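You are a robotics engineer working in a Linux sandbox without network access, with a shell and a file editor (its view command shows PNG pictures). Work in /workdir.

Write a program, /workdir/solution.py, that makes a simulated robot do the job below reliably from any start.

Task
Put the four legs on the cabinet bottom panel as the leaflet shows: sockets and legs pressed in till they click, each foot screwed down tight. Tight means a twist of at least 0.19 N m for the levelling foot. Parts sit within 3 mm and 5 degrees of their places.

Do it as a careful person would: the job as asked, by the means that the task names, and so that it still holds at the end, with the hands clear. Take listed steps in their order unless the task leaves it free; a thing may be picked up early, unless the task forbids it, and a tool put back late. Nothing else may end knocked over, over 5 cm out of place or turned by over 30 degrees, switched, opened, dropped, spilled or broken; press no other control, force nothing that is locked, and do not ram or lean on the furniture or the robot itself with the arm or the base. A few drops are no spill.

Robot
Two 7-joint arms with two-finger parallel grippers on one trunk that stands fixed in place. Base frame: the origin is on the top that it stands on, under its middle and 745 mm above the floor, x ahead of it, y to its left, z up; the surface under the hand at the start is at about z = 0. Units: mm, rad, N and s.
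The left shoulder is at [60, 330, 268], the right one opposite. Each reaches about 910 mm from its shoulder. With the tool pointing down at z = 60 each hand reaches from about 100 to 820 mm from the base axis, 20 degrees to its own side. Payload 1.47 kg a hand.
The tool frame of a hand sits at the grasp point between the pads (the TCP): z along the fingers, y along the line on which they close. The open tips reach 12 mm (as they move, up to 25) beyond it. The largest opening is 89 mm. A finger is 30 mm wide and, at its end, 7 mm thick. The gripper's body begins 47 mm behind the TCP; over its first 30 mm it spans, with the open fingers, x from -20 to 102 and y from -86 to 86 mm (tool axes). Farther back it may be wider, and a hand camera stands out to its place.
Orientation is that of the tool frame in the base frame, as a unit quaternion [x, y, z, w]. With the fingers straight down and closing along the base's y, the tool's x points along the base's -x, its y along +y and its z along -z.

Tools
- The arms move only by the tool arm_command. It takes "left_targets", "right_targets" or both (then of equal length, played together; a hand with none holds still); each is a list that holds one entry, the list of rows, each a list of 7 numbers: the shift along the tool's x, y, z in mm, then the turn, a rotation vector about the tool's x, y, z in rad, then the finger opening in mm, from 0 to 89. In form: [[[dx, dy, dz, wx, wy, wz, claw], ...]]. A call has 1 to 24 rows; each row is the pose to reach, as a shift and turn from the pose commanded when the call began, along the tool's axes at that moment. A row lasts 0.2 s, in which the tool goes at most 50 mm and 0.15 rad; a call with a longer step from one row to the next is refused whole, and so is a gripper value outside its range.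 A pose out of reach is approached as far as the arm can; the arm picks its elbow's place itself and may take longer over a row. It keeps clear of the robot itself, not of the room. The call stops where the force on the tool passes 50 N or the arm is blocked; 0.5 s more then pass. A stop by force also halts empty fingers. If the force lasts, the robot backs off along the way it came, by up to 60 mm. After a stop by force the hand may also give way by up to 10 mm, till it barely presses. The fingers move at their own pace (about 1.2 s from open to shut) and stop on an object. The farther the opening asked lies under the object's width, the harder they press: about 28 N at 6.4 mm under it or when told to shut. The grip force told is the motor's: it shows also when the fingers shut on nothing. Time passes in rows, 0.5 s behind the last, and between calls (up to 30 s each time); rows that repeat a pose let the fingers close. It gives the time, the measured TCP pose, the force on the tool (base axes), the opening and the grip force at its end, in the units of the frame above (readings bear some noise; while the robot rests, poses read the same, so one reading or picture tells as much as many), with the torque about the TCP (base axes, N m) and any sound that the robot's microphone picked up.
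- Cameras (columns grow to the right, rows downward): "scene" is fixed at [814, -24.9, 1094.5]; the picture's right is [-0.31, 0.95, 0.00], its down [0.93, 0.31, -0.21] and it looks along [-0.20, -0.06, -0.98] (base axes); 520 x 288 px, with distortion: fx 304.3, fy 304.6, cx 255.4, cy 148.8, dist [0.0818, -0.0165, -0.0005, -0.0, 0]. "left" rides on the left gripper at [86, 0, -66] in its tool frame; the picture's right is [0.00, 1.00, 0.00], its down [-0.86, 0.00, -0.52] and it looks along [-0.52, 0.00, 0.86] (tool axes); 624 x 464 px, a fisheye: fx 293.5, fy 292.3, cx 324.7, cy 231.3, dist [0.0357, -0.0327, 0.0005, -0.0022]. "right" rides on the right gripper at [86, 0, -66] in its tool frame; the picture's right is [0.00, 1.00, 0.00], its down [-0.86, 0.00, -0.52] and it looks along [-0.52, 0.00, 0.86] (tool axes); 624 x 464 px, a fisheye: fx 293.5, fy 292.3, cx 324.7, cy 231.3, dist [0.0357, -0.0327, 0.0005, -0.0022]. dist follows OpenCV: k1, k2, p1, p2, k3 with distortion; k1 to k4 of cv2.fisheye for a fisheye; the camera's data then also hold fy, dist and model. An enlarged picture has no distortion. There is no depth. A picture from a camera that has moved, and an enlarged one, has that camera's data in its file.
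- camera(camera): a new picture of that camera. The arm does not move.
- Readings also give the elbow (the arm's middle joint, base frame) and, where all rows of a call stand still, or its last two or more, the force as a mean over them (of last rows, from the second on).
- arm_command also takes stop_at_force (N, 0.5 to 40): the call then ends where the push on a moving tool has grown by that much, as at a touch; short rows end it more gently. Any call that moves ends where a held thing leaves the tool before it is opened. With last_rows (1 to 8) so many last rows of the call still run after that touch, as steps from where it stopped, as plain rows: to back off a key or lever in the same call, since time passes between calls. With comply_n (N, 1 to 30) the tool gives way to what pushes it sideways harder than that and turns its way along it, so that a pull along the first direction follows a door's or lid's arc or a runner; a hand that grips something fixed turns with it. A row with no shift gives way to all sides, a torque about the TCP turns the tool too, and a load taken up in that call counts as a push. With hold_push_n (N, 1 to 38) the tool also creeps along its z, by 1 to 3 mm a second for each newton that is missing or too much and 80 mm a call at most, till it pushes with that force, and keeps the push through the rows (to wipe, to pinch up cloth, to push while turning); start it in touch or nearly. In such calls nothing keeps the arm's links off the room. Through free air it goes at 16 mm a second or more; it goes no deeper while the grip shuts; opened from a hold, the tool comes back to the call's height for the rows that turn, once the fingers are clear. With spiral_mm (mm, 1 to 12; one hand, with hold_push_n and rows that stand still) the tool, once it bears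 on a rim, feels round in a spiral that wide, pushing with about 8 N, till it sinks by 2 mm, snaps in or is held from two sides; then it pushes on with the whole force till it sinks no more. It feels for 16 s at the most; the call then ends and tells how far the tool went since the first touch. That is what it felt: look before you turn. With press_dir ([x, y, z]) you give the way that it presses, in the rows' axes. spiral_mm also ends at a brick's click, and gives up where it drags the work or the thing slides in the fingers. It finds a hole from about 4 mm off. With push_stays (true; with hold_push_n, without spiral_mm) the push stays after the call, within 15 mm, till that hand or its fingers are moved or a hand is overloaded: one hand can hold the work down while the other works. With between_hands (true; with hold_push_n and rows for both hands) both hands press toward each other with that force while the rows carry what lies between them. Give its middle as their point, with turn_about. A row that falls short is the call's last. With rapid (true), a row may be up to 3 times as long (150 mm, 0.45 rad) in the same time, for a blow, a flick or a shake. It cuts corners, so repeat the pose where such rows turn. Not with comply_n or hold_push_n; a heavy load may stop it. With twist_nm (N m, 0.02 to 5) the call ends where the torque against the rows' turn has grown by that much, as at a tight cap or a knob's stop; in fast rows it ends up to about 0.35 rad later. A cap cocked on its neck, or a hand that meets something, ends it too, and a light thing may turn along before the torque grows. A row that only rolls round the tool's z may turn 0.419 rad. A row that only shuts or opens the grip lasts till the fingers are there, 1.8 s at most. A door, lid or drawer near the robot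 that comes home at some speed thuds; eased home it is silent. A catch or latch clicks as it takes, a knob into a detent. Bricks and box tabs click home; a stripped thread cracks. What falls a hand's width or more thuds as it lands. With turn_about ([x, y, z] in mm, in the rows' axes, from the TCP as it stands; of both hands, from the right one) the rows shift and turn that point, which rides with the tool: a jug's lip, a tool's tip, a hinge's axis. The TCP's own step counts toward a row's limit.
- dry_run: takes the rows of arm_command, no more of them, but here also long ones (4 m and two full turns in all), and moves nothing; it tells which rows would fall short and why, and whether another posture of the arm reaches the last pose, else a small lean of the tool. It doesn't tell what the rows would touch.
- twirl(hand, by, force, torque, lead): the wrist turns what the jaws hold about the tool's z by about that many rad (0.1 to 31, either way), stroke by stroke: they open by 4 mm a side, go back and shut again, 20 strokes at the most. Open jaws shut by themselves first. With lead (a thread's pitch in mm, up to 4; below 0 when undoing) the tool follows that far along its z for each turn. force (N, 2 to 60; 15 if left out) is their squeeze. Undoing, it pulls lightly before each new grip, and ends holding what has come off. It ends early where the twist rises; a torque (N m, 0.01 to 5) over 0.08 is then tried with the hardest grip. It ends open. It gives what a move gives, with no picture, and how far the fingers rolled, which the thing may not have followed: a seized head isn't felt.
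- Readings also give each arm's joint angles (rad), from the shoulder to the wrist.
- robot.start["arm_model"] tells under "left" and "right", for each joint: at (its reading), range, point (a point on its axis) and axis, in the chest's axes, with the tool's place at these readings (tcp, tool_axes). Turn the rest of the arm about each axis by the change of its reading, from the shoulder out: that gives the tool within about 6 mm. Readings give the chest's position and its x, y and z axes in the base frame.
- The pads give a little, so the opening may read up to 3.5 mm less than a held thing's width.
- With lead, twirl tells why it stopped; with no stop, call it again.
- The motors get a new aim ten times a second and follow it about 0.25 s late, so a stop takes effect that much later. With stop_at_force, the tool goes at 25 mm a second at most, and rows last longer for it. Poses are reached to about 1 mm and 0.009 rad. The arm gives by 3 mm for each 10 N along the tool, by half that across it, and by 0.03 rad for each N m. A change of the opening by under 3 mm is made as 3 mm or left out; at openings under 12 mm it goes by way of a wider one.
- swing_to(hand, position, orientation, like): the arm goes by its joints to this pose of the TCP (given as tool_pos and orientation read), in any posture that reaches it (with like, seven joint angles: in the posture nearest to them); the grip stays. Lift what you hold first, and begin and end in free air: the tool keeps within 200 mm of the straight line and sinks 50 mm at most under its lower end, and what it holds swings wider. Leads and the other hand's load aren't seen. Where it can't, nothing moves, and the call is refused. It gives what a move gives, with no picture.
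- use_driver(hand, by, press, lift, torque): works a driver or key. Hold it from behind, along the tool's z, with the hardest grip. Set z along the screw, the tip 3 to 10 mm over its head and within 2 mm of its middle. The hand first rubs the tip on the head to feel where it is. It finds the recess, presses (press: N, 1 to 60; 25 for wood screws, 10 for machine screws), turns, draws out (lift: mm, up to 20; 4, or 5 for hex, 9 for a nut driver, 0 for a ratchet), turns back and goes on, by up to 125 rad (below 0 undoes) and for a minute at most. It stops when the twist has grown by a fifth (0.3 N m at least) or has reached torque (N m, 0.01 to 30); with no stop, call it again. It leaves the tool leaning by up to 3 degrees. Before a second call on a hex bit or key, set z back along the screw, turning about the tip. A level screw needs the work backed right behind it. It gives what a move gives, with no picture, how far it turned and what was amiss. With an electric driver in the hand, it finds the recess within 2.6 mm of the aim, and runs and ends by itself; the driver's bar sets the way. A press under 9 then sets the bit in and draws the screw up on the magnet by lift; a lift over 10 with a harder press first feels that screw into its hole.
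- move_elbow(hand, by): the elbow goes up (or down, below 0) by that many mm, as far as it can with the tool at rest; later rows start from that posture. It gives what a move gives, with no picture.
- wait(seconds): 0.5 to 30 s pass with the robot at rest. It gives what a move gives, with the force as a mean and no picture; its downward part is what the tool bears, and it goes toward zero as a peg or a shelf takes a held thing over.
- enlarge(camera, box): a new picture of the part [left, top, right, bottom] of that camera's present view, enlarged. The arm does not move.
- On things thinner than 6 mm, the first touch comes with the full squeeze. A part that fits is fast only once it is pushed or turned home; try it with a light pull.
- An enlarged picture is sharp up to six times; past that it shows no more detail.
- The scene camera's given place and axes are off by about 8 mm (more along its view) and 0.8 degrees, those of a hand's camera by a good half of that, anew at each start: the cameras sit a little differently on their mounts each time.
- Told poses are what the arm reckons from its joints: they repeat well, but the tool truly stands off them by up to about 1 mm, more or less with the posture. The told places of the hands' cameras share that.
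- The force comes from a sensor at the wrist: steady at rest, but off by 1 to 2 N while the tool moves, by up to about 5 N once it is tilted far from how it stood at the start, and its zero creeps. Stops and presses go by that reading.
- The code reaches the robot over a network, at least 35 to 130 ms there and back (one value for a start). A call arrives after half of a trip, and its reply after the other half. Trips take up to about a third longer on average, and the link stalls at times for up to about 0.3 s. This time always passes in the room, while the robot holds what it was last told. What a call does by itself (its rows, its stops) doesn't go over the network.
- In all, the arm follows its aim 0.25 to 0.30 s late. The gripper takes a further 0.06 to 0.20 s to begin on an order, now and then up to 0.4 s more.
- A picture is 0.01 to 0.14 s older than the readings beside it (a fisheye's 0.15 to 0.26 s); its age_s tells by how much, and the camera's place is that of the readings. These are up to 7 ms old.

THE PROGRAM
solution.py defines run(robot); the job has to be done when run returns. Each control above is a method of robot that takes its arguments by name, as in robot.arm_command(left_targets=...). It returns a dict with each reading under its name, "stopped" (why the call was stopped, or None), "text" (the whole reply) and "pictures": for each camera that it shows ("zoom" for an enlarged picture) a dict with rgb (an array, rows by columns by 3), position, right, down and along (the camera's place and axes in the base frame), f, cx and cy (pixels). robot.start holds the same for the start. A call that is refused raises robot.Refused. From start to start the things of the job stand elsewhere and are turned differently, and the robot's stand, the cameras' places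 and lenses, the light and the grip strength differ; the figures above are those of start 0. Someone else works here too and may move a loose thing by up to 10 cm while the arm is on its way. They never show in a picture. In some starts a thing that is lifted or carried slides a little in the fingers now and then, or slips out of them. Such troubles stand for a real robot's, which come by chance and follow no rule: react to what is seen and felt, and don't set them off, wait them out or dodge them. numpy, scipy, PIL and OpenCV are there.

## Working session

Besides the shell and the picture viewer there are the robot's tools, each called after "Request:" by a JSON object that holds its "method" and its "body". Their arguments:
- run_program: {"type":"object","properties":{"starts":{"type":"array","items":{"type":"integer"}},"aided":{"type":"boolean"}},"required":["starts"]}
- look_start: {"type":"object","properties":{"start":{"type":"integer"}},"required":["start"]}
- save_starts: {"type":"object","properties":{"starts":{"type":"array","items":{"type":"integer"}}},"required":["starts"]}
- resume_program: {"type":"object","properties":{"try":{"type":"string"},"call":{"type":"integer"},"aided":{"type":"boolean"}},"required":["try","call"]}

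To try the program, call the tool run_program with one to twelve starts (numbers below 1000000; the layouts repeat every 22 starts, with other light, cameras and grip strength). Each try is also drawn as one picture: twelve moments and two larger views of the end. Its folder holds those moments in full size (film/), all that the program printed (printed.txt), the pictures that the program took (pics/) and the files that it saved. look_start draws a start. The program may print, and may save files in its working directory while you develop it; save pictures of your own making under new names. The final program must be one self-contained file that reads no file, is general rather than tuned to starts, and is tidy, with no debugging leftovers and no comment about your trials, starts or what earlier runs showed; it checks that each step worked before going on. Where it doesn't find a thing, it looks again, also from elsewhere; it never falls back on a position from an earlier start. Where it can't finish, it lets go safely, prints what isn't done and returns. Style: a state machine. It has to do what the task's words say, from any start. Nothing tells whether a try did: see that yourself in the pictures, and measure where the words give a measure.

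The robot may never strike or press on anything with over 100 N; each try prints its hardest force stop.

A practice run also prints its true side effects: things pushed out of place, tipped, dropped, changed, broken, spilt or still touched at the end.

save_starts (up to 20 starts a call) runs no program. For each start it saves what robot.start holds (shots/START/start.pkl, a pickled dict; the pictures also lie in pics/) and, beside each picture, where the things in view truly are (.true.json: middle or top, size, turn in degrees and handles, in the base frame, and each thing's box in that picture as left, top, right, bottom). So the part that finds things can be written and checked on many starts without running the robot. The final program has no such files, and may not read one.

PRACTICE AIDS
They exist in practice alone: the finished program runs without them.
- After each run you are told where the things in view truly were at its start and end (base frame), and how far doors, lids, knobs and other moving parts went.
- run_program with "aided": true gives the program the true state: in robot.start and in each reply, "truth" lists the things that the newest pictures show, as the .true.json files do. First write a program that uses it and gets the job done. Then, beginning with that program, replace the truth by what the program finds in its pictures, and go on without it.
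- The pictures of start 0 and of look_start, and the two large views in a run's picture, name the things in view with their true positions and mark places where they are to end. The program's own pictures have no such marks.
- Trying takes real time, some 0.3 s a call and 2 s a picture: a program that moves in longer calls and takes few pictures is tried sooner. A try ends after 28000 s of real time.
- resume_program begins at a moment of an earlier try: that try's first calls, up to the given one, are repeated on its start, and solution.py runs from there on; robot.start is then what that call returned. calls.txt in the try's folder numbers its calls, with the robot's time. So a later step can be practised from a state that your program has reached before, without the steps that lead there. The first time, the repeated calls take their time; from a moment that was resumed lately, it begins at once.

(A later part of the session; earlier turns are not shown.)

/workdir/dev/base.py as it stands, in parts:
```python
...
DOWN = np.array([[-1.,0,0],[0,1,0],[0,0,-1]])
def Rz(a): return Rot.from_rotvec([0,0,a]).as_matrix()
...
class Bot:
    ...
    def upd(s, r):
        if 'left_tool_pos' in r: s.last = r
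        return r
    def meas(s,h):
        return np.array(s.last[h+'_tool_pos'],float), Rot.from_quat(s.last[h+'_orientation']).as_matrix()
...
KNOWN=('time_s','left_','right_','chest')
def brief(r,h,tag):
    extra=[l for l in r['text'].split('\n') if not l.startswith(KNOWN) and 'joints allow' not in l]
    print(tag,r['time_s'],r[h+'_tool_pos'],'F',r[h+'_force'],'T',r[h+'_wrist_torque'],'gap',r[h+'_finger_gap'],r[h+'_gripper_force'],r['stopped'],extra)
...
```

```bash
cd /workdir; cut -c1-200 runs/020_start2/printed.txt | head -75
```

```text
down M [ 0.03 -0.15] 88.5 [566.2, 94.3, 159.6] F [-0.9, 0.2, 2.6] T [0.06, -0.04, -0.01] gap 55.8 26.9 None []
down M [-0.06 -0.26] 89.7 [566.3, 94.3, 159.6] F [-2.4, 1.1, 5.9] T [0.08, 0.04, -0.01] gap 55.8 27.0 None []
down M [ 0.15 -0.01] 91.0 [566.2, 94.4, 159.6] F [-0.4, -0.4, 6.5] T [0.1, 0.04, 0.0] gap 55.8 27.7 None []
down M [ 0.16 -0.12] 92.3 [566.2, 94.4, 159.6] F [-1.7, -0.1, 9.5] T [0.15, 0.09, 0.0] gap 55.8 27.6 None []
down M [0.12 0.11] 93.6 [566.1, 94.4, 159.6] F [-0.1, 0.1, 10.4] T [0.13, 0.12, -0.01] gap 55.8 27.5 None []
down M [ 0.1  -0.05] 94.8 [566.2, 94.4, 159.5] F [-1.6, 0.6, 13.4] T [0.18, 0.15, -0.01] gap 55.8 28.3 None []
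null M [ 0.05 -0.09] 96.1 [566.2, 94.3, 159.5] F [-1.6, 0.8, 13.5] T [0.15, 0.11, -0.01] gap 55.8 27.8 None []
null M [ 0.05 -0.09] 97.4 [566.2, 94.3, 159.5] F [-1.5, 0.8, 13.4] T [0.15, 0.1, -0.01] gap 55.8 27.4 None []
side M [0.16 0.12] 98.7 [565.6, 94.7, 159.2] F [0.4, -0.5, 12.0] T [0.1, 0.07, 0.0] gap 55.8 27.9 None ['heard: pop']
   TRUE [('cket', [566.0, 94.0, 26.0], 90.0, 0), (' leg', [566.0, 95.0, 78.0], 90.0, 0), ('foot', [566.0, 95.0, 137.0], 90.0, 0)] None
back M [0.1  0.02] 100.2 [565.8, 94.5, 159.1] F [-0.3, 0.1, 11.8] T [0.11, 0.06, -0.01] gap 55.8 26.8 None []
relax M [-0.08 -0.02] 101.4 [566.8, 94.6, 159.5] F [0.0, 0.2, -0.2] T [-0.05, -0.02, 0.0] gap 55.8 27.9 None []
open M [-0.11 -0.06] 102.9 [566.9, 94.6, 159.5] F [-0.2, 0.4, 0.5] T [-0.06, -0.03, -0.01] gap 64.3 0.0 None ['heard: snap']
shut M [-0.13  0.  ] 104.8 [566.9, 94.3, 159.8] F [0.0, 0.5, 0.6] T [-0.07, 0.0, 0.0] gap 55.8 26.9 None []
   TRUE [('cket', [566.0, 94.0, 27.0], 90.0, 0), (' leg', [566.0, 95.0, 79.0], 90.0, 0), ('foot', [566.0, 95.0, 138.0], 90.0, 0)] None
null M [-0.09 -0.04] 106.3 [566.9, 94.3, 159.8] F [-0.2, 0.3, 0.7] T [-0.05, -0.01, -0.01] gap 55.8 27.4 None []
null M [-0.16 -0.04] 107.5 [566.9, 94.3, 159.8] F [-0.2, 0.6, 0.7] T [-0.08, -0.02, 0.0] gap 55.8 26.9 None []
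side M [-0.13 -0.02] 108.8 [566.9, 94.3, 159.8] F [-0.1, 0.5, 0.6] T [-0.07, -0.01, 0.0] gap 55.8 27.4 None []
side M [-0.36 -0.12] 110.1 [566.9, 94.2, 159.8] F [-0.9, 2.7, 1.0] T [-0.02, -0.01, -0.01] gap 55.8 27.3 None []
side M [-0.38 -0.08] 111.4 [566.9, 94.2, 159.8] F [-0.7, 2.8, 0.7] T [-0.03, 0.01, -0.02] gap 55.8 27.6 None []
side M [-0.03 -0.12] 112.7 [567.1, 92.7, 159.8] F [-0.8, 1.6, 0.5] T [0.17, -0.02, 0.0] gap 55.8 26.7 None ['heard: pop']
   TRUE [('cket', [566.0, 94.0, 27.0], 90.0, 0), (' leg', [566.0, 93.0, 79.0], 90.0, 0), ('foot', [566.0, 93.0, 138.0], 90.0, 0)] None
back M [ 0.05 -0.1 ] 114.2 [566.4, 94.6, 159.6] F [-0.3, -0.8, 0.0] T [-0.05, -0.06, 0.0] gap 55.8 27.3 None []
relax M [ 0.02 -0.11] 115.6 [566.6, 94.6, 159.6] F [-0.4, -0.5, 0.1] T [-0.04, -0.06, 0.0] gap 55.8 27.1 None []
open M [ 0.04 -0.11] 117.3 [566.6, 94.6, 159.6] F [-0.4, -0.2, 0.1] T [0.02, -0.06, -0.01] gap 64.3 0.1 None ['heard: snap']
shut M [-0.02 -0.1 ] 119.2 [566.6, 94.4, 159.9] F [-0.4, 0.1, 0.3] T [-0.01, -0.05, 0.0] gap 55.8 26.8 None []
   TRUE [('cket', [566.0, 94.0, 27.0], 90.0, 0), (' leg', [566.0, 95.0, 79.0], 90.0, 0), ('foot', [566.0, 95.0, 137.0], 90.0, 0)] None
down M [-0.08 -0.23] 120.6 [566.6, 94.4, 159.9] F [-1.9, 0.8, 3.6] T [0.02, 0.01, -0.01] gap 55.8 26.5 None []
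down M [-0.05 -0.06] 121.9 [566.5, 94.4, 159.9] F [-0.6, 0.7, 4.4] T [0.04, 0.01, -0.02] gap 55.8 27.1 None []
down M [ 0.07 -0.09] 123.2 [566.5, 94.5, 159.9] F [-1.2, -0.1, 7.3] T [0.06, 0.06, 0.0] gap 55.8 27.7 None []
down M [ 0.02 -0.14] 124.5 [566.6, 94.5, 159.9] F [-1.9, 0.3, 8.8] T [0.06, 0.1, 0.01] gap 55.8 27.3 None []
down M [ 0.07 -0.09] 125.8 [566.5, 94.5, 159.9] F [-1.5, 0.5, 11.3] T [0.13, 0.1, 0.0] gap 55.8 26.9 None []
down M [ 0.03 -0.15] 127.0 [566.5, 94.5, 159.9] F [-2.1, 0.9, 12.9] T [0.14, 0.11, 0.01] gap 55.8 27.3 None []
down M [ 0.05 -0.06] 128.4 [566.5, 94.4, 159.8] F [-1.5, 1.1, 15.2] T [0.19, 0.13, 0.0] gap 55.8 27.3 None []
down M [ 0.14 -0.09] 129.6 [566.5, 94.5, 159.8] F [-1.6, 0.2, 16.3] T [0.16, 0.11, 0.03] gap 55.8 27.7 None []
down M [ 0.1  -0.06] 130.9 [566.4, 94.5, 159.8] F [-1.3, 0.6, 18.6] T [0.17, 0.1, 0.02] gap 55.8 27.6 None []
down M [0.12 0.06] 132.3 [566.3, 94.5, 159.8] F [-0.2, 0.6, 19.3] T [0.19, 0.08, 0.01] gap 55.8 27.8 None []
down M [-0.02 -0.17] 133.6 [566.4, 94.5, 159.8] F [-2.0, 1.6, 22.7] T [0.18, 0.08, 0.0] gap 55.8 27.9 None []
down M [ 0.11 -0.22] 134.9 [566.4, 94.5, 159.7] F [-2.4, 0.7, 23.8] T [0.2, 0.08, 0.01] gap 55.8 27.5 None []
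null M [0.16 0.02] 136.2 [566.3, 94.5, 159.7] F [-0.2, 0.2, 23.1] T [0.18, 0.04, 0.0] gap 55.8 27.6 None []
null M [0.17 0.03] 137.5 [566.3, 94.5, 159.7] F [-0.1, 0.1, 22.8] T [0.18, 0.04, 0.01] gap 55.8 27.0 None []
side M [0.14 0.01] 138.8 [566.3, 94.5, 159.7] F [-0.1, 0.2, 23.0] T [0.16, 0.02, 0.01] gap 55.8 27.8 None []
side M [ 0.   -0.08] 140.0 [566.3, 94.4, 159.7] F [-0.7, 1.5, 23.4] T [0.19, 0.01, 0.0] gap 55.8 27.7 None []
side M [-0.2  -0.22] 141.3 [566.4, 94.4, 159.7] F [-1.7, 3.1, 24.0] T [0.19, -0.01, 0.0] gap 55.8 27.4 None []
side M [-0.2  -0.23] 142.6 [566.3, 94.3, 159.7] F [-1.7, 3.1, 23.9] T [0.19, -0.02, 0.0] gap 55.8 27.2 None []
side M [-0.36 -0.37] 143.9 [566.4, 94.3, 159.6] F [-2.7, 4.6, 24.4] T [0.21, -0.03, -0.02] gap 55.8 27.5 None []
side M [-0.47 -0.19] 145.2 [566.3, 94.2, 159.6] F [-1.3, 5.6, 24.1] T [0.23, -0.03, -0.05] gap 55.8 27.3 None []
side M [-0.47 -0.2 ] 146.5 [566.3, 94.2, 159.6] F [-1.3, 5.6, 24.0] T [0.23, -0.04, -0.04] gap 55.8 27.3 None []
side M [-0.42 -0.18] 147.8 [566.6, 93.3, 159.8] F [-1.3, 5.9, 24.0] T [0.32, -0.02, -0.01] gap 55.8 27.3 None ['heard: pop']
   TRUE [('cket', [566.0, 94.0, 26.0], 90.0, 0), (' leg', [566.0, 94.0, 78.0], 90.0, 0), ('foot', [566.0, 94.0, 137.0], 90.0, 0)] None
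back M [0.31 0.02] 149.3 [566.3, 94.4, 159.7] F [0.5, -1.1, 22.3] T [0.17, -0.04, 0.01] gap 55.8 27.5 None []
relax M [ 0.11 -0.1 ] 150.6 [567.1, 94.1, 159.9] F [0.8, -0.7, -0.1] T [0.02, -0.2, -0.01] gap 55.8 27.0 None []
open M [-0.01 -0.14] 152.2 [567.0, 94.2, 159.5] F [-0.5, 0.0, -0.4] T [-0.01, -0.08, -0.01] gap 64.3 0.1 None ['heard: snap']
shut M [ 0.29 -0.06] 153.9 [566.9, 94.3, 159.7] F [0.3, -2.4, -0.4] T [-0.01, -0.1, 0.01] gap 55.8 27.0 None []
   TRUE [('cket', [566.0, 94.0, 27.0], 90.0, 0), (' leg', [566.0, 94.0, 79.0], 90.0, 0), ('foot', [566.0, 94.0, 137.0], 90.0, 0)] None
```

```bash
cd /workdir; grep -n twirl runs/010_start2/solution.py; cat dev/base.py > solution.py; cat >> solution.py <<'EOF'
def run(robot):
    b=Bot(robot); h='left'; b.claw[h]=0
    T=(565.7,94.3)
    def tr():
        r=robot.camera(camera='right')
        print('   TRUE',[(t['name'][-4:],t['centre'],t['yaw'],t['tilt']) for t in r['truth'] if np.hypot(t['centre'][0]-T[0],t['centre'][1]-T[1])<40], r.get('heard'))
    def rows(l,tag,d=(0,0,0),**kw):
        r=b.upd(robot.arm_command(left_targets=[[[*map(float,d),0,0,float(a),float(c)] for a,c in l]],**kw)); brief(r,h,tag)
        print('      ',r['left_joint angles'],r['left_elbow'])
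        return r
    rows([(0,64)]*2,'open')
    rows([(0,64)]*2,'down',d=(0,0,5))
    p,R=b.meas(h); q=np.array(b.last['left_joint angles'])
    R0=DOWN@Rz(np.arctan2((DOWN.T@R)[1,0],(DOWN.T@R)[0,0]))
    p=np.array([566.25,94.35,154.5])
    def swing(j7,tag):
        qq=q.copy(); qq[6]=j7
        o=Rot.from_matrix(R0@Rz(q[6]-j7)).as_quat()
        r=b.upd(robot.swing_to(hand=h,position=p.tolist(),orientation=o.tolist(),like=qq.tolist())); brief(r,h,tag)
        print('      ',r['left_joint angles'],r['left_orientation'])
    for a in (1.2,-1.2,1.2,-1.2,1.2): swing(a,'free')
    for s in range(10):
        rows([(0,0)]*1,'shut')
        swing(-1.2,'turn')
        tr()
        rows([(0,64)]*1,'open')
        swing(1.2,'back')
    tr()
EOF
```

```text
83:        r=b.upd(robot.twirl(hand=h,by=6.3,force=15,torque=0.25,lead=3)); brief(r,h,'twirl'); print(r['left_orientation'],r['left_joint angles'],time.time()-t)
```

Request:
{"method": "resume_program", "body": {"try": "010_start2", "call": 50, "aided": true}}

```text
start 2: the program ran to its end; ended at 213 s after 58 calls; force stops 0; side effects: none; picture: runs/021_start2/film.png
truly, at the start (base frame, mm): leg socket middle [580.0, -471.0, 31.0], turned 90.0 degrees; cabinet leg middle [390.0, -471.0, 59.0], turned 90.0 degrees; levelling foot middle [485.0, -471.0, 27.0], turned 90.0 degrees; leg socket middle [580.0, -379.0, 31.0], turned 90.0 degrees; cabinet leg middle [390.0, -379.0, 59.0], turned 90.0 degrees; levelling foot middle [485.0, -379.0, 27.0], turned 90.0 degrees; leg socket middle [580.0, 229.0, 31.0], turned 90.0 degrees; cabinet leg middle [390.0, 229.0, 59.0], turned 90.0 degrees; levelling foot middle [485.0, 229.0, 27.0], turned 90.0 degrees; leg socket middle [580.0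, 321.0, 31.0], turned 90.0 degrees; cabinet leg middle [390.0, 321.0, 59.0], turned 90.0 degrees; levelling foot middle [485.0, 321.0, 27.0], turned 90.0 degrees; cabinet bottom panel middle [485.0, -75.0, 9.0], turned 90.0 degrees; leg holder middle [485.0, 275.0, 11.0], turned 90.0 degrees; cabinet base leaflet middle [201.0, -48.0, 133.0], turned 85.0 degrees; leg holder middle [485.0, -425.0, 11.0], turned 90.0 degrees
truly, at the end (base frame, mm): leg socket middle [580.0, -471.0, 31.0], turned 90.0 degrees; cabinet leg middle [390.0, -471.0, 59.0], turned 90.0 degrees; levelling foot middle [485.0, -471.0, 27.0], turned 90.0 degrees; leg socket middle [580.0, -379.0, 31.0], turned 90.0 degrees; cabinet leg middle [390.0, -379.0, 59.0], turned 90.0 degrees; levelling foot middle [485.0, -379.0, 27.0], turned 90.0 degrees; leg socket middle [566.0, 94.0, 27.0], turned 90.0 degrees; cabinet leg middle [566.0, 95.0, 80.0], turned -84.0 degrees; levelling foot middle [566.0, 95.0, 135.0], turned 154.0 degrees; leg socket middle [580.0, 321.0, 31.0], turned 90.0 degrees; cabinet leg middle [390.0, 321.0, 59.0], turned 90.0 degrees; levelling foot middle [485.0, 321.0, 27.0], turned 90.0 degrees; cabinet bottom panel middle [486.0, -75.0, 9.0], turned 90.0 degrees; leg holder middle [485.0, 275.0, 11.0], turned 90.0 degrees; cabinet base leaflet middle [201.0, -48.0, 133.0], turned 85.0 degrees; leg holder middle [485.0, -425.0, 11.0], turned 90.0 degrees
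.2, 94.0, 155.5] F [-0.5, -0.2, -0.1] T [0.02, -0.06, -0.02] gap 55.1 27.7 None []
       [0.33, 0.365, 0.12, 1.78, -0.049, 1.0, -1.197] [-0.672, 0.74, 0.0, -0.001]
   TRUE [('cket', [566.0, 94.0, 27.0], 90.0, 0), (' leg', [566.0, 94.0, 80.0], -169.0, 0), ('foot', [566.0, 94.0, 135.0], 69.0, 0)] None
open 189.4 [566.2, 94.0, 155.5] F [-0.2, 0.1, 0.1] T [-0.01, -0.04, -0.02] gap 63.9 0.1 None []
       [0.33, 0.365, 0.12, 1.78, -0.049, 1.0, -1.201] [203.0, 274.0, 522.9]
back 193.0 [566.7, 94.4, 155.1] F [-0.5, 0.3, 0.0] T [-0.06, -0.08, -0.01] gap 63.9 0.1 None []
       [0.384, 0.363, 0.058, 1.785, -0.023, 0.993, 1.178] [0.935, 0.356, 0.0, 0.001]
shut 195.1 [566.7, 94.4, 155.3] F [-0.5, 0.2, 0.3] T [-0.03, -0.08, -0.01] gap 55.8 27.4 None []
       [0.384, 0.361, 0.058, 1.785, -0.023, 0.993, 1.176] [201.0, 270.1, 523.0]
turn 198.7 [566.4, 94.1, 155.2] F [-1.8, 0.4, 0.6] T [-0.01, 0.15, -0.01] gap 55.8 27.0 None []
       [0.328, 0.368, 0.12, 1.777, -0.045, 1.004, -1.204] [-0.671, 0.741, 0.001, -0.002]
   TRUE [('cket', [566.0, 94.0, 27.0], 90.0, 0), (' leg', [567.0, 95.0, 80.0], 53.0, 0), ('foot', [567.0, 95.0, 135.0], -69.0, 0)] None
open 199.9 [566.6, 94.4, 155.3] F [0.0, -0.2, -0.2] T [0.03, 0.0, -0.02] gap 63.9 0.1 None []
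       [0.33, 0.363, 0.119, 1.785, -0.051, 0.993, -1.199] [201.9, 274.8, 522.9]
back 203.5 [566.5, 94.7, 154.8] F [-0.1, 0.3, 0.3] T [-0.03, -0.01, -0.02] gap 63.9 0.1 None []
       [0.377, 0.365, 0.066, 1.782, -0.03, 0.997, 1.187] [0.934, 0.358, 0.0, -0.001]
shut 205.0 [566.5, 94.8, 155.1] F [-0.2, 0.0, 0.4] T [0.01, -0.03, -0.02] gap 55.8 27.0 None []
       [0.377, 0.365, 0.066, 1.782, -0.03, 0.998, 1.185] [201.1, 270.1, 522.7]
turn 208.6 [566.2, 94.2, 155.1] F [-0.7, -0.6, 0.1] T [0.02, -0.09, -0.02] gap 55.8 27.0 None []
       [0.302, 0.365, 0.15, 1.785, -0.059, 0.995, -1.192] [-0.672, 0.74, -0.001, -0.001]
   TRUE [('cket', [566.0, 94.0, 27.0], 90.0, 0), (' leg', [566.0, 95.0, 80.0], -84.0, 0), ('foot', [566.0, 95.0, 135.0], 154.0, 0)] None
open 209.8 [566.1, 94.2, 155.1] F [-0.5, -0.4, 0.1] T [0.06, -0.08, -0.02] gap 63.9 0.0 None []
       [0.302, 0.365, 0.15, 1.785, -0.059, 0.995, -1.19] [204.0, 277.0, 523.0]
back 213.3 [566.6, 95.0, 155.6] F [-0.1, -0.3, -0.1] T [0.04, -0.01, -0.01] gap 63.9 0.1 None []
       [0.372, 0.363, 0.07, 1.782, -0.028, 0.997, 1.183] [0.934, 0.357, -0.001, 0.0]
   TRUE [('cket', [566.0, 94.0, 27.0], 90.0, 0), (' leg', [566.0, 95.0, 80.0], -84.0, 0), ('foot', [566.0, 95.0, 135.0], 154.0, 0)] None
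```

```bash
cd /workdir; cut -c1-220 runs/021_start2/printed.txt | head -110
```

```text
open 88.5 [566.2, 94.3, 159.5] F [-0.5, 0.0, 0.0] T [0.0, -0.07, -0.01] gap 64.3 0.2 None []
       [0.349, 0.358, 0.099, 1.778, -0.047, 1.007, 0.476] [200.9, 273.4, 524.0]
down 89.5 [566.7, 94.3, 154.1] F [-0.3, 0.1, 0.3] T [-0.02, -0.06, 0.0] gap 64.3 0.2 None []
       [0.351, 0.367, 0.099, 1.784, -0.047, 0.995, 0.476] [202.1, 272.1, 523.1]
free 91.2 [566.7, 94.4, 154.8] F [-0.1, -0.3, 0.0] T [0.04, -0.02, -0.01] gap 64.3 0.0 None []
       [0.363, 0.367, 0.082, 1.78, -0.038, 0.998, 1.194] [0.934, 0.358, 0.001, -0.001]
free 94.8 [566.4, 93.9, 154.4] F [-0.1, -0.1, 0.3] T [0.01, -0.01, -0.01] gap 64.3 0.0 None []
       [0.326, 0.365, 0.124, 1.785, -0.052, 0.993, -1.199] [-0.671, 0.741, -0.001, -0.001]
free 98.3 [566.4, 94.2, 154.3] F [-0.2, 0.4, 0.0] T [-0.06, -0.04, -0.01] gap 64.3 0.0 None []
       [0.393, 0.363, 0.049, 1.785, -0.019, 0.993, 1.18] [0.934, 0.357, 0.0, 0.0]
free 101.9 [566.1, 94.4, 154.3] F [0.1, 0.0, -0.2] T [0.0, 0.02, -0.02] gap 64.3 0.1 None []
       [0.316, 0.365, 0.136, 1.787, -0.058, 0.993, -1.194] [-0.672, 0.741, 0.0, 0.0]
free 105.5 [566.5, 93.8, 154.6] F [-0.2, 0.4, -0.3] T [-0.06, -0.02, -0.02] gap 64.3 0.1 None []
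       [0.389, 0.363, 0.052, 1.784, -0.021, 0.993, 1.178] [0.935, 0.356, -0.001, 0.001]
shut 107.7 [566.5, 94.1, 154.7] F [-0.2, 0.4, -0.4] T [-0.04, -0.03, -0.01] gap 55.8 27.2 None ['heard: pop']
       [0.389, 0.363, 0.052, 1.784, -0.021, 0.995, 1.178] [200.9, 269.0, 523.1]
turn 111.2 [566.5, 94.2, 154.7] F [-1.2, -0.4, 0.2] T [-0.02, 0.03, -0.01] gap 55.8 27.8 None []
       [0.311, 0.368, 0.141, 1.78, -0.058, 1.0, -1.194] [-0.672, 0.741, 0.001, -0.002]
   TRUE [('cket', [566.0, 94.0, 27.0], 90.0, 0), (' leg', [567.0, 94.0, 79.0], -46.0, 0), ('foot', [567.0, 95.0, 138.0], -47.0, 0)] None
open 112.7 [566.4, 94.2, 154.7] F [-0.3, 0.0, 0.0] T [0.0, -0.05, -0.01] gap 63.9 0.1 None ['heard: snap']
       [0.312, 0.368, 0.14, 1.782, -0.058, 0.998, -1.194] [204.0, 275.8, 523.0]
back 116.3 [566.3, 94.4, 154.5] F [-0.6, 0.2, -0.3] T [-0.04, -0.08, -0.01] gap 63.9 0.2 None []
       [0.377, 0.361, 0.066, 1.791, -0.026, 0.988, 1.182] [0.934, 0.357, 0.0, 0.002]
shut 118.3 [566.6, 94.1, 154.9] F [-0.5, 0.1, 0.1] T [-0.06, -0.11, -0.01] gap 55.8 27.5 None []
       [0.377, 0.361, 0.066, 1.787, -0.028, 0.99, 1.182] [200.7, 270.8, 524.1]
turn 122.7 [565.9, 94.0, 154.0] F [1.2, -2.0, -0.1] T [-0.01, -0.13, 0.01] gap 55.8 27.1 None []
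       [0.325, 0.368, 0.126, 1.782, -0.051, 0.997, -1.199] [-0.671, 0.741, 0.001, -0.002]
   TRUE [('cket', [566.0, 94.0, 27.0], 90.0, 0), (' leg', [566.0, 94.0, 79.0], -46.0, 0), ('foot', [566.0, 94.0, 136.0], 175.0, 0)] None
open 124.9 [566.0, 93.9, 154.5] F [-0.2, 0.1, 0.1] T [-0.02, -0.04, -0.01] gap 63.9 0.1 None []
       [0.325, 0.367, 0.126, 1.782, -0.051, 0.998, -1.199] [204.0, 275.0, 522.9]
back 128.8 [566.4, 94.8, 154.4] F [-0.4, 0.0, -0.3] T [0.0, -0.06, -0.01] gap 63.9 0.1 None []
       [0.382, 0.361, 0.059, 1.789, -0.023, 0.988, 1.182] [0.934, 0.357, 0.001, 0.002]
shut 130.6 [566.5, 94.6, 154.7] F [-0.2, 0.1, -0.3] T [-0.03, -0.04, -0.01] gap 55.8 27.5 None []
       [0.382, 0.361, 0.059, 1.789, -0.023, 0.99, 1.182] [200.1, 269.9, 524.0]
turn 134.1 [566.1, 94.0, 154.4] F [-1.6, -0.4, 0.4] T [0.05, 0.09, 0.0] gap 55.8 27.4 None ['heard: pop']
       [0.304, 0.37, 0.15, 1.778, -0.059, 1.0, -1.197] [-0.67, 0.742, 0.001, -0.002]
   TRUE [('cket', [566.0, 94.0, 27.0], 90.0, 0), (' leg', [566.0, 95.0, 79.0], -115.0, 0), ('foot', [567.0, 95.0, 136.0], 38.0, 0)] None
open 135.3 [566.1, 94.0, 154.5] F [-0.6, -0.6, -0.1] T [0.08, -0.09, -0.02] gap 63.9 0.0 None ['heard: snap']
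       [0.305, 0.365, 0.148, 1.789, -0.063, 0.99, -1.192] [203.9, 277.1, 523.1]
back 138.9 [566.2, 94.5, 154.6] F [-0.6, 0.2, -0.3] T [-0.04, -0.1, -0.02] gap 63.9 0.0 None []
       [0.384, 0.365, 0.059, 1.784, -0.026, 0.995, 1.187] [0.934, 0.358, 0.001, -0.001]
shut 140.9 [566.2, 94.5, 154.7] F [-0.6, 0.4, -0.2] T [-0.05, -0.08, -0.01] gap 55.8 26.9 None []
       [0.382, 0.365, 0.059, 1.784, -0.028, 0.995, 1.187] [201.0, 269.8, 523.2]
turn 145.3 [566.0, 94.0, 153.4] F [0.8, -0.7, -0.4] T [-0.03, -0.07, -0.02] gap 55.8 27.0 None []
       [0.305, 0.367, 0.148, 1.789, -0.063, 0.99, -1.194] [-0.671, 0.742, -0.001, 0.0]
   TRUE [('cket', [566.0, 94.0, 27.0], 90.0, 0), (' leg', [566.0, 95.0, 79.0], -115.0, 0), ('foot', [566.0, 95.0, 135.0], -100.0, 0)] None
open 147.3 [565.8, 94.1, 154.2] F [-0.2, 0.0, -0.1] T [0.0, -0.05, -0.01] gap 63.9 0.0 None []
       [0.305, 0.367, 0.148, 1.787, -0.063, 0.993, -1.194] [204.0, 277.0, 523.2]
back 150.9 [566.2, 94.3, 154.8] F [-0.3, 0.2, 0.0] T [-0.03, -0.04, -0.02] gap 63.9 0.0 None []
       [0.393, 0.361, 0.049, 1.787, -0.021, 0.991, 1.178] [0.934, 0.357, 0.001, 0.001]
shut 152.9 [566.4, 94.6, 154.9] F [-1.1, 0.5, 2.4] T [-0.01, -0.05, -0.03] gap 55.1 27.3 None []
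       [0.393, 0.361, 0.049, 1.785, -0.021, 0.991, 1.176] [199.9, 268.9, 523.0]
turn 157.3 [565.8, 94.5, 154.5] F [-0.5, -1.2, 0.1] T [-0.07, 0.0, -0.01] gap 55.1 27.3 None ['heard: pop']
       [0.312, 0.365, 0.136, 1.785, -0.051, 0.995, -1.197] [-0.672, 0.74, 0.0, -0.003]
   TRUE [('cket', [566.0, 94.0, 27.0], 90.0, 0), (' leg', [566.0, 95.0, 79.0], -116.0, 0), ('foot', [566.0, 95.0, 134.0], 123.0, 0)] None
open 158.7 [566.5, 94.2, 155.2] F [0.2, -0.1, 0.2] T [0.02, 0.03, -0.01] gap 63.6 0.0 None []
       [0.318, 0.37, 0.134, 1.775, -0.059, 1.005, -1.19] [203.9, 275.0, 522.0]
back 162.2 [566.4, 94.7, 154.9] F [-0.2, 0.1, 0.1] T [-0.02, -0.03, -0.01] gap 63.6 0.1 None []
       [0.36, 0.363, 0.086, 1.784, -0.037, 0.995, 1.189] [0.935, 0.356, 0.0, 0.0]
shut 164.3 [566.4, 94.5, 155.1] F [-0.2, 0.1, 0.5] T [-0.02, -0.03, -0.01] gap 54.7 26.8 None []
       [0.36, 0.363, 0.086, 1.784, -0.037, 0.995, 1.187] [201.8, 272.0, 523.0]
turn 167.8 [565.9, 93.9, 155.1] F [-1.8, -0.1, 0.8] T [0.0, 0.12, -0.02] gap 54.7 26.9 None []
       [0.326, 0.365, 0.124, 1.784, -0.047, 0.997, -1.203] [-0.672, 0.741, -0.001, -0.002]
   TRUE [('cket', [566.0, 94.0, 27.0], 90.0, 0), (' leg', [566.0, 95.0, 80.0], 106.0, 0), ('foot', [567.0, 95.0, 135.0], -16.0, 0)] None
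open 169.0 [566.5, 94.3, 155.3] F [-0.5, -0.3, 0.3] T [0.04, -0.07, -0.01] gap 63.6 0.0 None []
       [0.326, 0.363, 0.122, 1.787, -0.051, 0.99, -1.201] [201.9, 274.9, 523.8]
back 172.6 [566.4, 94.0, 155.1] F [-0.2, -0.3, -0.1] T [0.04, -0.04, -0.02] gap 63.6 0.0 None []
       [0.384, 0.365, 0.059, 1.782, -0.028, 0.997, 1.185] [0.934, 0.357, 0.0, -0.001]
shut 174.1 [566.4, 94.1, 155.1] F [-0.2, -0.3, 0.1] T [0.04, -0.02, -0.02] gap 54.7 26.8 None []
       [0.384, 0.365, 0.059, 1.782, -0.028, 0.997, 1.183] [201.1, 270.0, 522.9]
turn 177.6 [565.7, 94.3, 155.1] F [-1.0, -0.3, 0.2] T [-0.03, 0.1, -0.01] gap 54.7 27.1 None []
       [0.312, 0.363, 0.14, 1.787, -0.056, 0.995, -1.199] [-0.67, 0.742, -0.001, -0.001]
   TRUE [('cket', [566.0, 94.0, 27.0], 90.0, 0), (' leg', [566.0, 95.0, 80.0], -32.0, 0), ('foot', [566.0, 95.0, 135.0], -154.0, 0)] None
open 179.0 [566.7, 94.5, 155.1] F [0.0, 0.2, 0.1] T [-0.03, 0.0, -0.02] gap 63.6 0.1 None []
       [0.311, 0.367, 0.14, 1.784, -0.056, 0.995, -1.201] [204.1, 276.0, 523.0]
back 182.6 [566.0, 94.6, 155.4] F [-0.1, -0.5, -0.2] T [0.08, -0.03, -0.02] gap 63.6 0.1 None []
       [0.372, 0.36, 0.073, 1.789, -0.031, 0.991, 1.189] [0.934, 0.358, 0.001, 0.001]
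shut 184.6 [566.0, 94.7, 155.5] F [0.0, -0.4, 0.2] T [0.04, -0.01, -0.02] gap 55.1 26.9 None []
       [0.37, 0.36, 0.073, 1.789, -0.031, 0.991, 1.187] [200.1, 271.0, 523.9]
turn 188.2 [566.2, 94.0, 155.5] F [-0.5, -0.2, -0.1] T [0.02, -0.06, -0.02] gap 55.1 27.7 None []
       [0.33, 0.365, 0.12, 1.78, -0.049, 1.0, -1.197] [-0.672, 0.74, 0.0, -0.001]
   TRUE [('cket', [566.0, 94.0, 27.0], 90.0, 0), (' leg', [566.0, 94.0, 80.0], -169.0, 0), ('foot', [566.0, 94.0, 135.0], 69.0, 0)] None
open 189.4 [566.2, 94.0, 155.5] F [-0.2, 0.1, 0.1] T [-0.01, -0.04, -0.02] gap 63.9 0.1 None []
       [0.33, 0.365, 0.12, 1.78, -0.049, 1.0, -1.201] [203.0, 274.0, 522.9]
back 193.0 [566.7, 94.4, 155.1] F [-0.5, 0.3, 0.0] T [-0.06, -0.08, -0.01] gap 63.9 0.1 None []
       [0.384, 0.363, 0.058, 1.785, -0.023, 0.993, 1.178] [0.935, 0.356, 0.0, 0.001]
shut 195.1 [566.7, 94.4, 155.3] F [-0.5, 0.2, 0.3] T [-0.03, -0.08, -0.01] gap 55.8 27.4 None []
       [0.384, 0.361, 0.058, 1.785, -0.023, 0.993, 1.176] [201.0, 270.1, 523.0]
turn 198.7 [566.4, 94.1, 155.2] F [-1.8, 0.4, 0.6] T [-0.01, 0.15, -0.01] gap 55.8 27.0 None []
       [0.328, 0.368, 0.12, 1.777, -0.045, 1.004, -1.204] [-0.671, 0.741, 0.001, -0.002]
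   TRUE [('cket', [566.0, 94.0, 27.0], 90.0, 0), (' leg', [567.0, 95.0, 80.0], 53.0, 0), ('foot', [567.0, 95.0, 135.0], -69.0, 0)] None
open 199.9 [566.6, 94.4, 155.3] F [0.0, -0.2, -0.2] T [0.03, 0.0, -0.02] gap 63.9 0.1 None []
       [0.33, 0.363, 0.119, 1.785, -0.051, 0.993, -1.199] [201.9, 274.8, 522.9]
back 203.5 [566.5, 94.7, 154.8] F [-0.1, 0.3, 0.3] T [-0.03, -0.01, -0.02] gap 63.9 0.1 None []
       [0.377, 0.365, 0.066, 1.782, -0.03, 0.997, 1.187] [0.934, 0.358, 0.0, -0.001]
shut 205.0 [566.5, 94.8, 155.1] F [-0.2, 0.0, 0.4] T [0.01, -0.03, -0.02] gap 55.8 27.0 None []
       [0.377, 0.365, 0.066, 1.782, -0.03, 0.998, 1.185] [201.1, 270.1, 522.7]
turn 208.6 [566.2, 94.2, 155.1] F [-0.7, -0.6, 0.1] T [0.02, -0.09, -0.02] gap 55.8 27.0 None []
       [0.302, 0.365, 0.15, 1.785, -0.059, 0.995, -1.192] [-0.672, 0.74, -0.001, -0.001]
   TRUE [('cket', [566.0, 94.0, 27.0], 90.0, 0), (' leg', [566.0, 95.0, 80.0], -84.0, 0), ('foot', [566.0, 95.0, 135.0], 154.0, 0)] None
open 209.8 [566.1, 94.2, 155.1] F [-0.5, -0.4, 0.1] T [0.06, -0.08, -0.02] gap 63.9 0.0 None []
       [0.302, 0.365, 0.15, 1.785, -0.059, 0.995, -1.19] [204.0, 277.0, 523.0]
back 213.3 [566.6, 95.0, 155.6] F [-0.1, -0.3, -0.1] T [0.04, -0.01, -0.01] gap 63.9 0.1 None []
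       [0.372, 0.363, 0.07, 1.782, -0.028, 0.997, 1.183] [0.934, 0.357, -0.001, 0.0]
   TRUE [('cket', [566.0, 94.0, 27.0], 90.0, 0), (' leg', [566.0, 95.0, 80.0], -84.0, 0), ('foot', [566.0, 95.0, 135.0], 154.0, 0)] None
```

```bash
cd /workdir; cat dev/base.py > solution.py; cat >> solution.py <<'EOF'
def run(robot):
    b=Bot(robot); h='left'; b.claw[h]=0
    T=(565.7,94.3)
    def tr():
        r=robot.camera(camera='right')
        print('   TRUE',[(t['name'][-4:],t['centre'],t['yaw'],t['tilt']) for t in r['truth'] if np.hypot(t['centre'][0]-T[0],t['centre'][1]-T[1])<40], r.get('heard'))
    def rows(l,tag,d=(0,0,0),**kw):
        r=b.upd(robot.arm_command(left_targets=[[[*map(float,d),0,0,float(a),float(c)] for a,c in l]],**kw)); brief(r,h,tag)
        print('      ',r['left_joint angles'],r['left_elbow'])
        return r
    rows([(0,64)]*2,'open')
    for i in range(8):
        r=b.upd(robot.twirl(hand=h,by=4.0,force=3,torque=0.08,lead=3)); brief(r,h,'twirl'); print('      ',r['left_joint angles'])
        tr()
EOF
```

```text
(no output)
```

Request:
{"method": "resume_program", "body": {"try": "010_start2", "call": 50, "aided": true}}

```text
start 2: the program ran to its end; ended at 225 s after 17 calls; force stops 0; side effects: none; picture: runs/022_start2/film.png
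truly, at the start (base frame, mm): leg socket middle [580.0, -471.0, 31.0], turned 90.0 degrees; cabinet leg middle [390.0, -471.0, 59.0], turned 90.0 degrees; levelling foot middle [485.0, -471.0, 27.0], turned 90.0 degrees; leg socket middle [580.0, -379.0, 31.0], turned 90.0 degrees; cabinet leg middle [390.0, -379.0, 59.0], turned 90.0 degrees; levelling foot middle [485.0, -379.0, 27.0], turned 90.0 degrees; leg socket middle [580.0, 229.0, 31.0], turned 90.0 degrees; cabinet leg middle [390.0, 229.0, 59.0], turned 90.0 degrees; levelling foot middle [485.0, 229.0, 27.0], turned 90.0 degrees; leg socket middle [580.0, 321.0, 31.0], turned 90.0 degrees; cabinet leg middle [390.0, 321.0, 59.0], turned 90.0 degrees; levelling foot middle [485.0, 321.0, 27.0], turned 90.0 degrees; cabinet bottom panel middle [485.0, -75.0, 9.0], turned 90.0 degrees; leg holder middle [485.0, 275.0, 11.0], turned 90.0 degrees; cabinet base leaflet middle [201.0, -48.0, 133.0], turned 85.0 degrees; leg holder middle [485.0, -425.0, 11.0], turned 90.0 degrees
truly, at the end (base frame, mm): leg socket middle [580.0, -471.0, 31.0], turned 90.0 degrees; cabinet leg middle [390.0, -471.0, 59.0], turned 90.0 degrees; levelling foot middle [485.0, -471.0, 27.0], turned 90.0 degrees; leg socket middle [580.0, -379.0, 31.0], turned 90.0 degrees; cabinet leg middle [390.0, -379.0, 59.0], turned 90.0 degrees; levelling foot middle [485.0, -379.0, 27.0], turned 90.0 degrees; leg socket middle [566.0, 94.0, 27.0], turned 90.0 degrees; cabinet leg middle [566.0, 94.0, 79.0], turned 170.0 degrees; levelling foot middle [566.0, 94.0, 133.0], turned -27.0 degrees; leg socket middle [580.0, 321.0, 31.0], turned 90.0 degrees; cabinet leg middle [390.0, 321.0, 59.0], turned 90.0 degrees; levelling foot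 middle [485.0, 321.0, 27.0], turned 90.0 degrees; cabinet bottom panel middle [486.0, -75.0, 9.0], turned 90.0 degrees; leg holder middle [485.0, 275.0, 11.0], turned 90.0 degrees; cabinet base leaflet middle [201.0, -48.0, 133.0], turned 85.0 degrees; leg holder middle [485.0, -425.0, 11.0], turned 90.0 degrees
t has come off its thread and is still held ['fingers rolled: 4.014', 'strokes: 2', 'stopped: it has come off its thread and is still held']
       [-0.126, 0.438, 0.654, 1.773, -0.307, 1.033, -2.99]
   TRUE [('cket', [566.0, 94.0, 27.0], 90.0, 0), (' leg', [566.0, 94.0, 79.0], 34.0, 0), ('foot', [566.0, 94.0, 135.0], 60.0, 0)] None
twirl 128.8 [565.9, 94.3, 155.8] F [-0.7, 0.0, 0.0] T [0.01, 0.01, -0.01] gap 55.8 27.5 it has come off its thread and is still held ['fingers rolled: 3.334', 'strokes: 2', 'stopped: it has come off its thread and is still held']
       [-0.284, 0.51, 0.855, 1.766, -0.435, 1.066, -3.081]
   TRUE [('cket', [566.0, 94.0, 27.0], 90.0, 0), (' leg', [566.0, 94.0, 79.0], -2.0, 0), ('foot', [566.0, 94.0, 134.0], -131.0, 0)] None
twirl 142.0 [565.9, 94.2, 155.9] F [0.2, -0.1, 0.2] T [0.02, 0.03, -0.02] gap 55.8 27.1 it has come off its thread and is still held ['fingers rolled: 1.047', 'strokes: 1', 'stopped: it has come off its thread and is still held']
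       [-0.007, 0.405, 0.508, 1.78, -0.223, 1.014, -1.103]
   TRUE [('cket', [566.0, 94.0, 27.0], 90.0, 0), (' leg', [566.0, 94.0, 79.0], -6.0, 0), ('foot', [566.0, 94.0, 133.0], 169.0, 0)] None
twirl 160.5 [565.1, 95.2, 155.9] F [-0.3, -0.4, 0.0] T [0.06, -0.05, -0.01] gap 69.4 0.0 None ['fingers rolled: 3.997', 'strokes: 3']
       [-0.094, 0.421, 0.607, 1.787, -0.272, 1.016, -1.908]
   TRUE [('cket', [566.0, 94.0, 27.0], 90.0, 0), (' leg', [566.0, 94.0, 79.0], 130.0, 0), ('foot', [566.0, 94.0, 133.0], -60.0, 0)] None
twirl 178.7 [564.4, 94.6, 156.6] F [-0.2, 0.3, -0.1] T [-0.04, -0.04, -0.01] gap 68.7 0.1 None ['fingers rolled: 3.997', 'strokes: 2']
       [-0.185, 0.447, 0.721, 1.787, -0.339, 1.03, -2.704]
   TRUE [('cket', [566.0, 94.0, 27.0], 90.0, 0), (' leg', [566.0, 94.0, 79.0], -99.0, 0), ('foot', [566.0, 94.0, 133.0], 71.0, 0)] None
twirl 205.7 [564.8, 94.9, 157.6] F [-0.8, 0.0, 0.0] T [0.0, -0.11, -0.01] gap 68.7 0.1 None ['fingers rolled: 3.997', 'strokes: 3']
       [0.147, 0.372, 0.33, 1.789, -0.14, 1.004, -0.543]
   TRUE [('cket', [566.0, 94.0, 27.0], 90.0, 0), (' leg', [566.0, 94.0, 79.0], 35.0, 0), ('foot', [566.0, 94.0, 133.0], -158.0, 0)] None
twirl 224.8 [564.8, 95.1, 158.1] F [-0.4, 0.1, 0.0] T [0.0, -0.07, -0.02] gap 68.7 0.1 None ['fingers rolled: 3.997', 'strokes: 3']
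       [0.049, 0.387, 0.442, 1.784, -0.19, 1.014, -1.353]
   TRUE [('cket', [566.0, 94.0, 27.0], 90.0, 0), (' leg', [566.0, 94.0, 79.0], 170.0, 0), ('foot', [566.0, 94.0, 133.0], -27.0, 0)] None
```

```bash
cd /workdir; cut -c1-320 runs/022_start2/printed.txt | head -110
```

```text
open 88.5 [566.2, 94.3, 159.5] F [-0.5, 0.0, 0.0] T [0.0, -0.07, -0.01] gap 64.3 0.2 None []
       [0.349, 0.358, 0.099, 1.778, -0.047, 1.007, 0.476] [200.9, 273.4, 524.0]
twirl 96.2 [566.0, 94.4, 158.0] F [-0.6, -0.3, -0.2] T [-0.07, -0.03, -0.01] gap 55.8 27.5 it has come off its thread and is still held ['heard: pop', 'fingers rolled: 2.793', 'strokes: 2', 'stopped: it has come off its thread and is still held']
       [-0.007, 0.401, 0.508, 1.777, -0.223, 1.021, -2.197]
   TRUE [('cket', [566.0, 94.0, 27.0], 90.0, 0), (' leg', [566.0, 95.0, 79.0], 88.0, 0), ('foot', [566.0, 95.0, 136.0], -70.0, 0)] None
twirl 112.4 [565.9, 93.7, 157.1] F [-0.6, -0.2, 0.1] T [0.05, -0.06, -0.01] gap 55.8 27.4 it has come off its thread and is still held ['fingers rolled: 4.014', 'strokes: 2', 'stopped: it has come off its thread and is still held']
       [-0.126, 0.438, 0.654, 1.773, -0.307, 1.033, -2.99]
   TRUE [('cket', [566.0, 94.0, 27.0], 90.0, 0), (' leg', [566.0, 94.0, 79.0], 34.0, 0), ('foot', [566.0, 94.0, 135.0], 60.0, 0)] None
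twirl 128.8 [565.9, 94.3, 155.8] F [-0.7, 0.0, 0.0] T [0.01, 0.01, -0.01] gap 55.8 27.5 it has come off its thread and is still held ['fingers rolled: 3.334', 'strokes: 2', 'stopped: it has come off its thread and is still held']
       [-0.284, 0.51, 0.855, 1.766, -0.435, 1.066, -3.081]
   TRUE [('cket', [566.0, 94.0, 27.0], 90.0, 0), (' leg', [566.0, 94.0, 79.0], -2.0, 0), ('foot', [566.0, 94.0, 134.0], -131.0, 0)] None
twirl 142.0 [565.9, 94.2, 155.9] F [0.2, -0.1, 0.2] T [0.02, 0.03, -0.02] gap 55.8 27.1 it has come off its thread and is still held ['fingers rolled: 1.047', 'strokes: 1', 'stopped: it has come off its thread and is still held']
       [-0.007, 0.405, 0.508, 1.78, -0.223, 1.014, -1.103]
   TRUE [('cket', [566.0, 94.0, 27.0], 90.0, 0), (' leg', [566.0, 94.0, 79.0], -6.0, 0), ('foot', [566.0, 94.0, 133.0], 169.0, 0)] None
twirl 160.5 [565.1, 95.2, 155.9] F [-0.3, -0.4, 0.0] T [0.06, -0.05, -0.01] gap 69.4 0.0 None ['fingers rolled: 3.997', 'strokes: 3']
       [-0.094, 0.421, 0.607, 1.787, -0.272, 1.016, -1.908]
   TRUE [('cket', [566.0, 94.0, 27.0], 90.0, 0), (' leg', [566.0, 94.0, 79.0], 130.0, 0), ('foot', [566.0, 94.0, 133.0], -60.0, 0)] None
twirl 178.7 [564.4, 94.6, 156.6] F [-0.2, 0.3, -0.1] T [-0.04, -0.04, -0.01] gap 68.7 0.1 None ['fingers rolled: 3.997', 'strokes: 2']
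       [-0.185, 0.447, 0.721, 1.787, -0.339, 1.03, -2.704]
   TRUE [('cket', [566.0, 94.0, 27.0], 90.0, 0), (' leg', [566.0, 94.0, 79.0], -99.0, 0), ('foot', [566.0, 94.0, 133.0], 71.0, 0)] None
twirl 205.7 [564.8, 94.9, 157.6] F [-0.8, 0.0, 0.0] T [0.0, -0.11, -0.01] gap 68.7 0.1 None ['fingers rolled: 3.997', 'strokes: 3']
       [0.147, 0.372, 0.33, 1.789, -0.14, 1.004, -0.543]
   TRUE [('cket', [566.0, 94.0, 27.0], 90.0, 0), (' leg', [566.0, 94.0, 79.0], 35.0, 0), ('foot', [566.0, 94.0, 133.0], -158.0, 0)] None
twirl 224.8 [564.8, 95.1, 158.1] F [-0.4, 0.1, 0.0] T [0.0, -0.07, -0.02] gap 68.7 0.1 None ['fingers rolled: 3.997', 'strokes: 3']
       [0.049, 0.387, 0.442, 1.784, -0.19, 1.014, -1.353]
   TRUE [('cket', [566.0, 94.0, 27.0], 90.0, 0), (' leg', [566.0, 94.0, 79.0], 170.0, 0), ('foot', [566.0, 94.0, 133.0], -27.0, 0)] None
```

```bash
cd /workdir; cat dev/base.py > solution.py; cat >> solution.py <<'EOF'
def run(robot):
    b=Bot(robot); h='left'; b.claw[h]=0
    def pr(r,tag):
        extra=[l for l in r['text'].split('\n') if not l.startswith(KNOWN) and 'joints allow' not in l]
        print('%-6s'%tag,r['time_s'],r['left_tool_pos'],np.round(np.array(r['left_joint angles'])/np.radians(.1)).astype(int),r['left_elbow'],r['left_force'],extra)
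    def rows(l,tag,d=(0,0,0),**kw):
        r=b.upd(robot.arm_command(left_targets=[[[*map(float,d),0,0,float(a),float(c)] for a,c in l]],**kw)); pr(r,tag)
        return r
    rows([(0,75)]*2,'open')
    rows([(0,75)]*2,'down',d=(0,0,6))
    for i in range(3): rows([(0,75)]*4,'rest')
    for i in range(4):
        e=b.last['left_elbow'][2]
        if abs(e-275)<2: break
        pr(b.upd(robot.move_elbow(hand=h,by=float(275-e))),'elbow')
    for i in range(4): rows([(0,75)]*4,'rest')
    for i in range(2): rows([(0,75)]*20,'rest20')
    rows([(-.4*i,75) for i in range(1,4)],'back')
    for i in range(6): rows([(.4,75)],'one')
    for k in range(4):
        rows([(-.4*i,75) for i in range(1,7)],'back')
        rows([(0,65)],'claw'); rows([(0,75)],'claw')
        rows([(.4*i,75) for i in range(1,7)],'turn')
    for i in range(10): rows([(-.03,75)]*3,'fine')
    for i in range(10): rows([(.03,75)]*1,'fine1')
EOF
```

```text
(no output)
```

Request:
{"method": "resume_program", "body": {"try": "010_start2", "call": 50, "aided": false}}

```text
start 2: the program ran to its end; ended at 169 s after 58 calls; force stops 0; side effects: none; picture: runs/023_start2/film.png
truly, at the start (base frame, mm): leg socket middle [580.0, -471.0, 31.0], turned 90.0 degrees; cabinet leg middle [390.0, -471.0, 59.0], turned 90.0 degrees; levelling foot middle [485.0, -471.0, 27.0], turned 90.0 degrees; leg socket middle [580.0, -379.0, 31.0], turned 90.0 degrees; cabinet leg middle [390.0, -379.0, 59.0], turned 90.0 degrees; levelling foot middle [485.0, -379.0, 27.0], turned 90.0 degrees; leg socket middle [580.0, 229.0, 31.0], turned 90.0 degrees; cabinet leg middle [390.0, 229.0, 59.0], turned 90.0 degrees; levelling foot middle [485.0, 229.0, 27.0], turned 90.0 degrees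; leg socket middle [580.0, 321.0, 31.0], turned 90.0 degrees; cabinet leg middle [390.0, 321.0, 59.0], turned 90.0 degrees; levelling foot middle [485.0, 321.0, 27.0], turned 90.0 degrees; cabinet bottom panel middle [485.0, -75.0, 9.0], turned 90.0 degrees; leg holder middle [485.0, 275.0, 11.0], turned 90.0 degrees; cabinet base leaflet middle [201.0, -48.0, 133.0], turned 85.0 degrees; leg holder middle [485.0, -425.0, 11.0], turned 90.0 degrees
truly, at the end (base frame, mm): leg socket middle [580.0, -471.0, 31.0], turned 90.0 degrees; cabinet leg middle [390.0, -471.0, 59.0], turned 90.0 degrees; levelling foot middle [485.0, -471.0, 27.0], turned 90.0 degrees; leg socket middle [580.0, -379.0, 31.0], turned 90.0 degrees; cabinet leg middle [390.0, -379.0, 59.0], turned 90.0 degrees; levelling foot middle [485.0, -379.0, 27.0], turned 90.0 degrees; leg socket middle [566.0, 94.0, 27.0], turned 90.0 degrees; cabinet leg middle [566.0, 94.0, 79.0], turned 90.0 degrees; levelling foot middle [566.0, 94.0, 138.0], turned 90.0 degrees; leg socket middle [580.0, 321.0, 31.0], turned 90.0 degrees; cabinet leg middle [390.0, 321.0, 59.0], turned 90.0 degrees; levelling foot middle [485.0, 321.0, 27.0], turned 90.0 degrees; cabinet bottom panel middle [486.0, -75.0, 9.0], turned 90.0 degrees; leg holder middle [485.0, 275.0, 11.0], turned 90.0 degrees; cabinet base leaflet middle [201.0, -48.0, 133.0], turned 85.0 degrees; leg holder middle [485.0, -425.0, 11.0], turned 90.0 degrees
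law   145.8 [566.2, 94.5, 153.4] [-291  911 1102  962 -889 1102 1361] [339.9, 429.9, 281.2] [-0.1, -0.4, 0.1] []
turn   147.8 [566.1, 94.0, 153.9] [-288  914 1105  961 -893 1107  -15] [341.1, 428.0, 278.8] [0.1, -0.5, -0.1] []
fine   149.1 [566.2, 94.1, 153.9] [-289  912 1104  961 -891 1105    3] [341.0, 428.9, 280.1] [-0.1, -0.1, -0.1] []
fine   150.4 [566.0, 94.8, 153.6] [-291  912 1103  962 -890 1104   20] [340.1, 430.1, 280.1] [-0.1, -0.2, -0.4] []
fine   151.7 [566.0, 94.8, 153.6] [-291  911 1102  962 -889 1103   37] [340.0, 430.0, 281.0] [-0.1, -0.3, -0.4] []
fine   152.9 [566.0, 94.8, 153.5] [-292  909 1101  962 -888 1102   54] [340.0, 430.0, 281.0] [-0.3, -0.2, 0.1] []
fine   154.2 [566.0, 94.8, 153.5] [-292  908 1100  962 -887 1101   71] [340.0, 430.0, 282.0] [-0.3, 0.1, -0.1] []
fine   155.5 [566.0, 94.8, 153.5] [-293  907 1099  962 -886 1100   88] [340.0, 430.0, 282.0] [-0.3, 0.1, -0.1] []
fine   156.8 [565.9, 94.6, 153.3] [-290  914 1105  962 -892 1106  106] [339.9, 428.8, 279.2] [-0.4, -0.5, -0.2] []
fine   158.1 [566.0, 94.7, 153.4] [-291  913 1104  962 -891 1105  123] [340.0, 429.0, 280.0] [-0.7, -0.1, 0.1] []
fine   159.3 [566.0, 94.7, 153.3] [-291  912 1103  962 -890 1104  140] [339.8, 430.0, 280.1] [-0.1, -0.2, 0.1] []
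fine   160.6 [566.0, 94.6, 153.3] [-291  911 1102  962 -889 1102  157] [340.0, 429.9, 281.1] [0.1, 0.2, 0.3] []
fine1  161.5 [566.0, 94.6, 153.3] [-292  910 1101  962 -888 1102  142] [340.0, 429.9, 281.1] [0.0, 0.0, 0.0] []
fine1  162.4 [566.0, 94.6, 153.2] [-292  909 1100  962 -887 1101  125] [340.0, 429.9, 281.9] [0.0, 0.2, 0.0] []
fine1  163.2 [566.0, 94.6, 153.2] [-293  908 1099  962 -886 1099  105] [340.0, 429.9, 281.9] [-0.1, 0.1, -0.2] []
fine1  164.1 [566.1, 94.6, 153.2] [-293  907 1098  962 -885 1099   90] [340.0, 429.9, 281.9] [0.2, 0.3, 0.5] []
fine1  165.0 [565.9, 94.6, 153.1] [-290  914 1105  962 -892 1106   73] [340.0, 429.0, 279.0] [0.0, -0.1, 0.1] []
fine1  165.9 [566.0, 94.6, 153.2] [-291  913 1104  962 -891 1104   56] [339.9, 430.0, 280.0] [0.0, 0.0, 0.0] []
fine1  166.7 [566.1, 94.6, 153.1] [-291  912 1103  962 -890 1103   38] [339.9, 430.0, 280.0] [-0.4, -0.1, -0.1] []
fine1  167.6 [566.1, 94.6, 153.1] [-292  911 1102  962 -889 1102   19] [340.0, 430.0, 281.0] [-0.4, -0.3, 0.3] []
fine1  168.5 [566.1, 94.6, 153.1] [-292  910 1101  962 -888 1102    4] [340.0, 430.0, 281.0] [-0.2, -0.1, 0.3] []
fine1  169.4 [566.1, 94.7, 153.1] [-292  909 1100  962 -887 1101  -13] [340.0, 430.0, 281.0] [-0.7, 0.2, 0.4] []
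```

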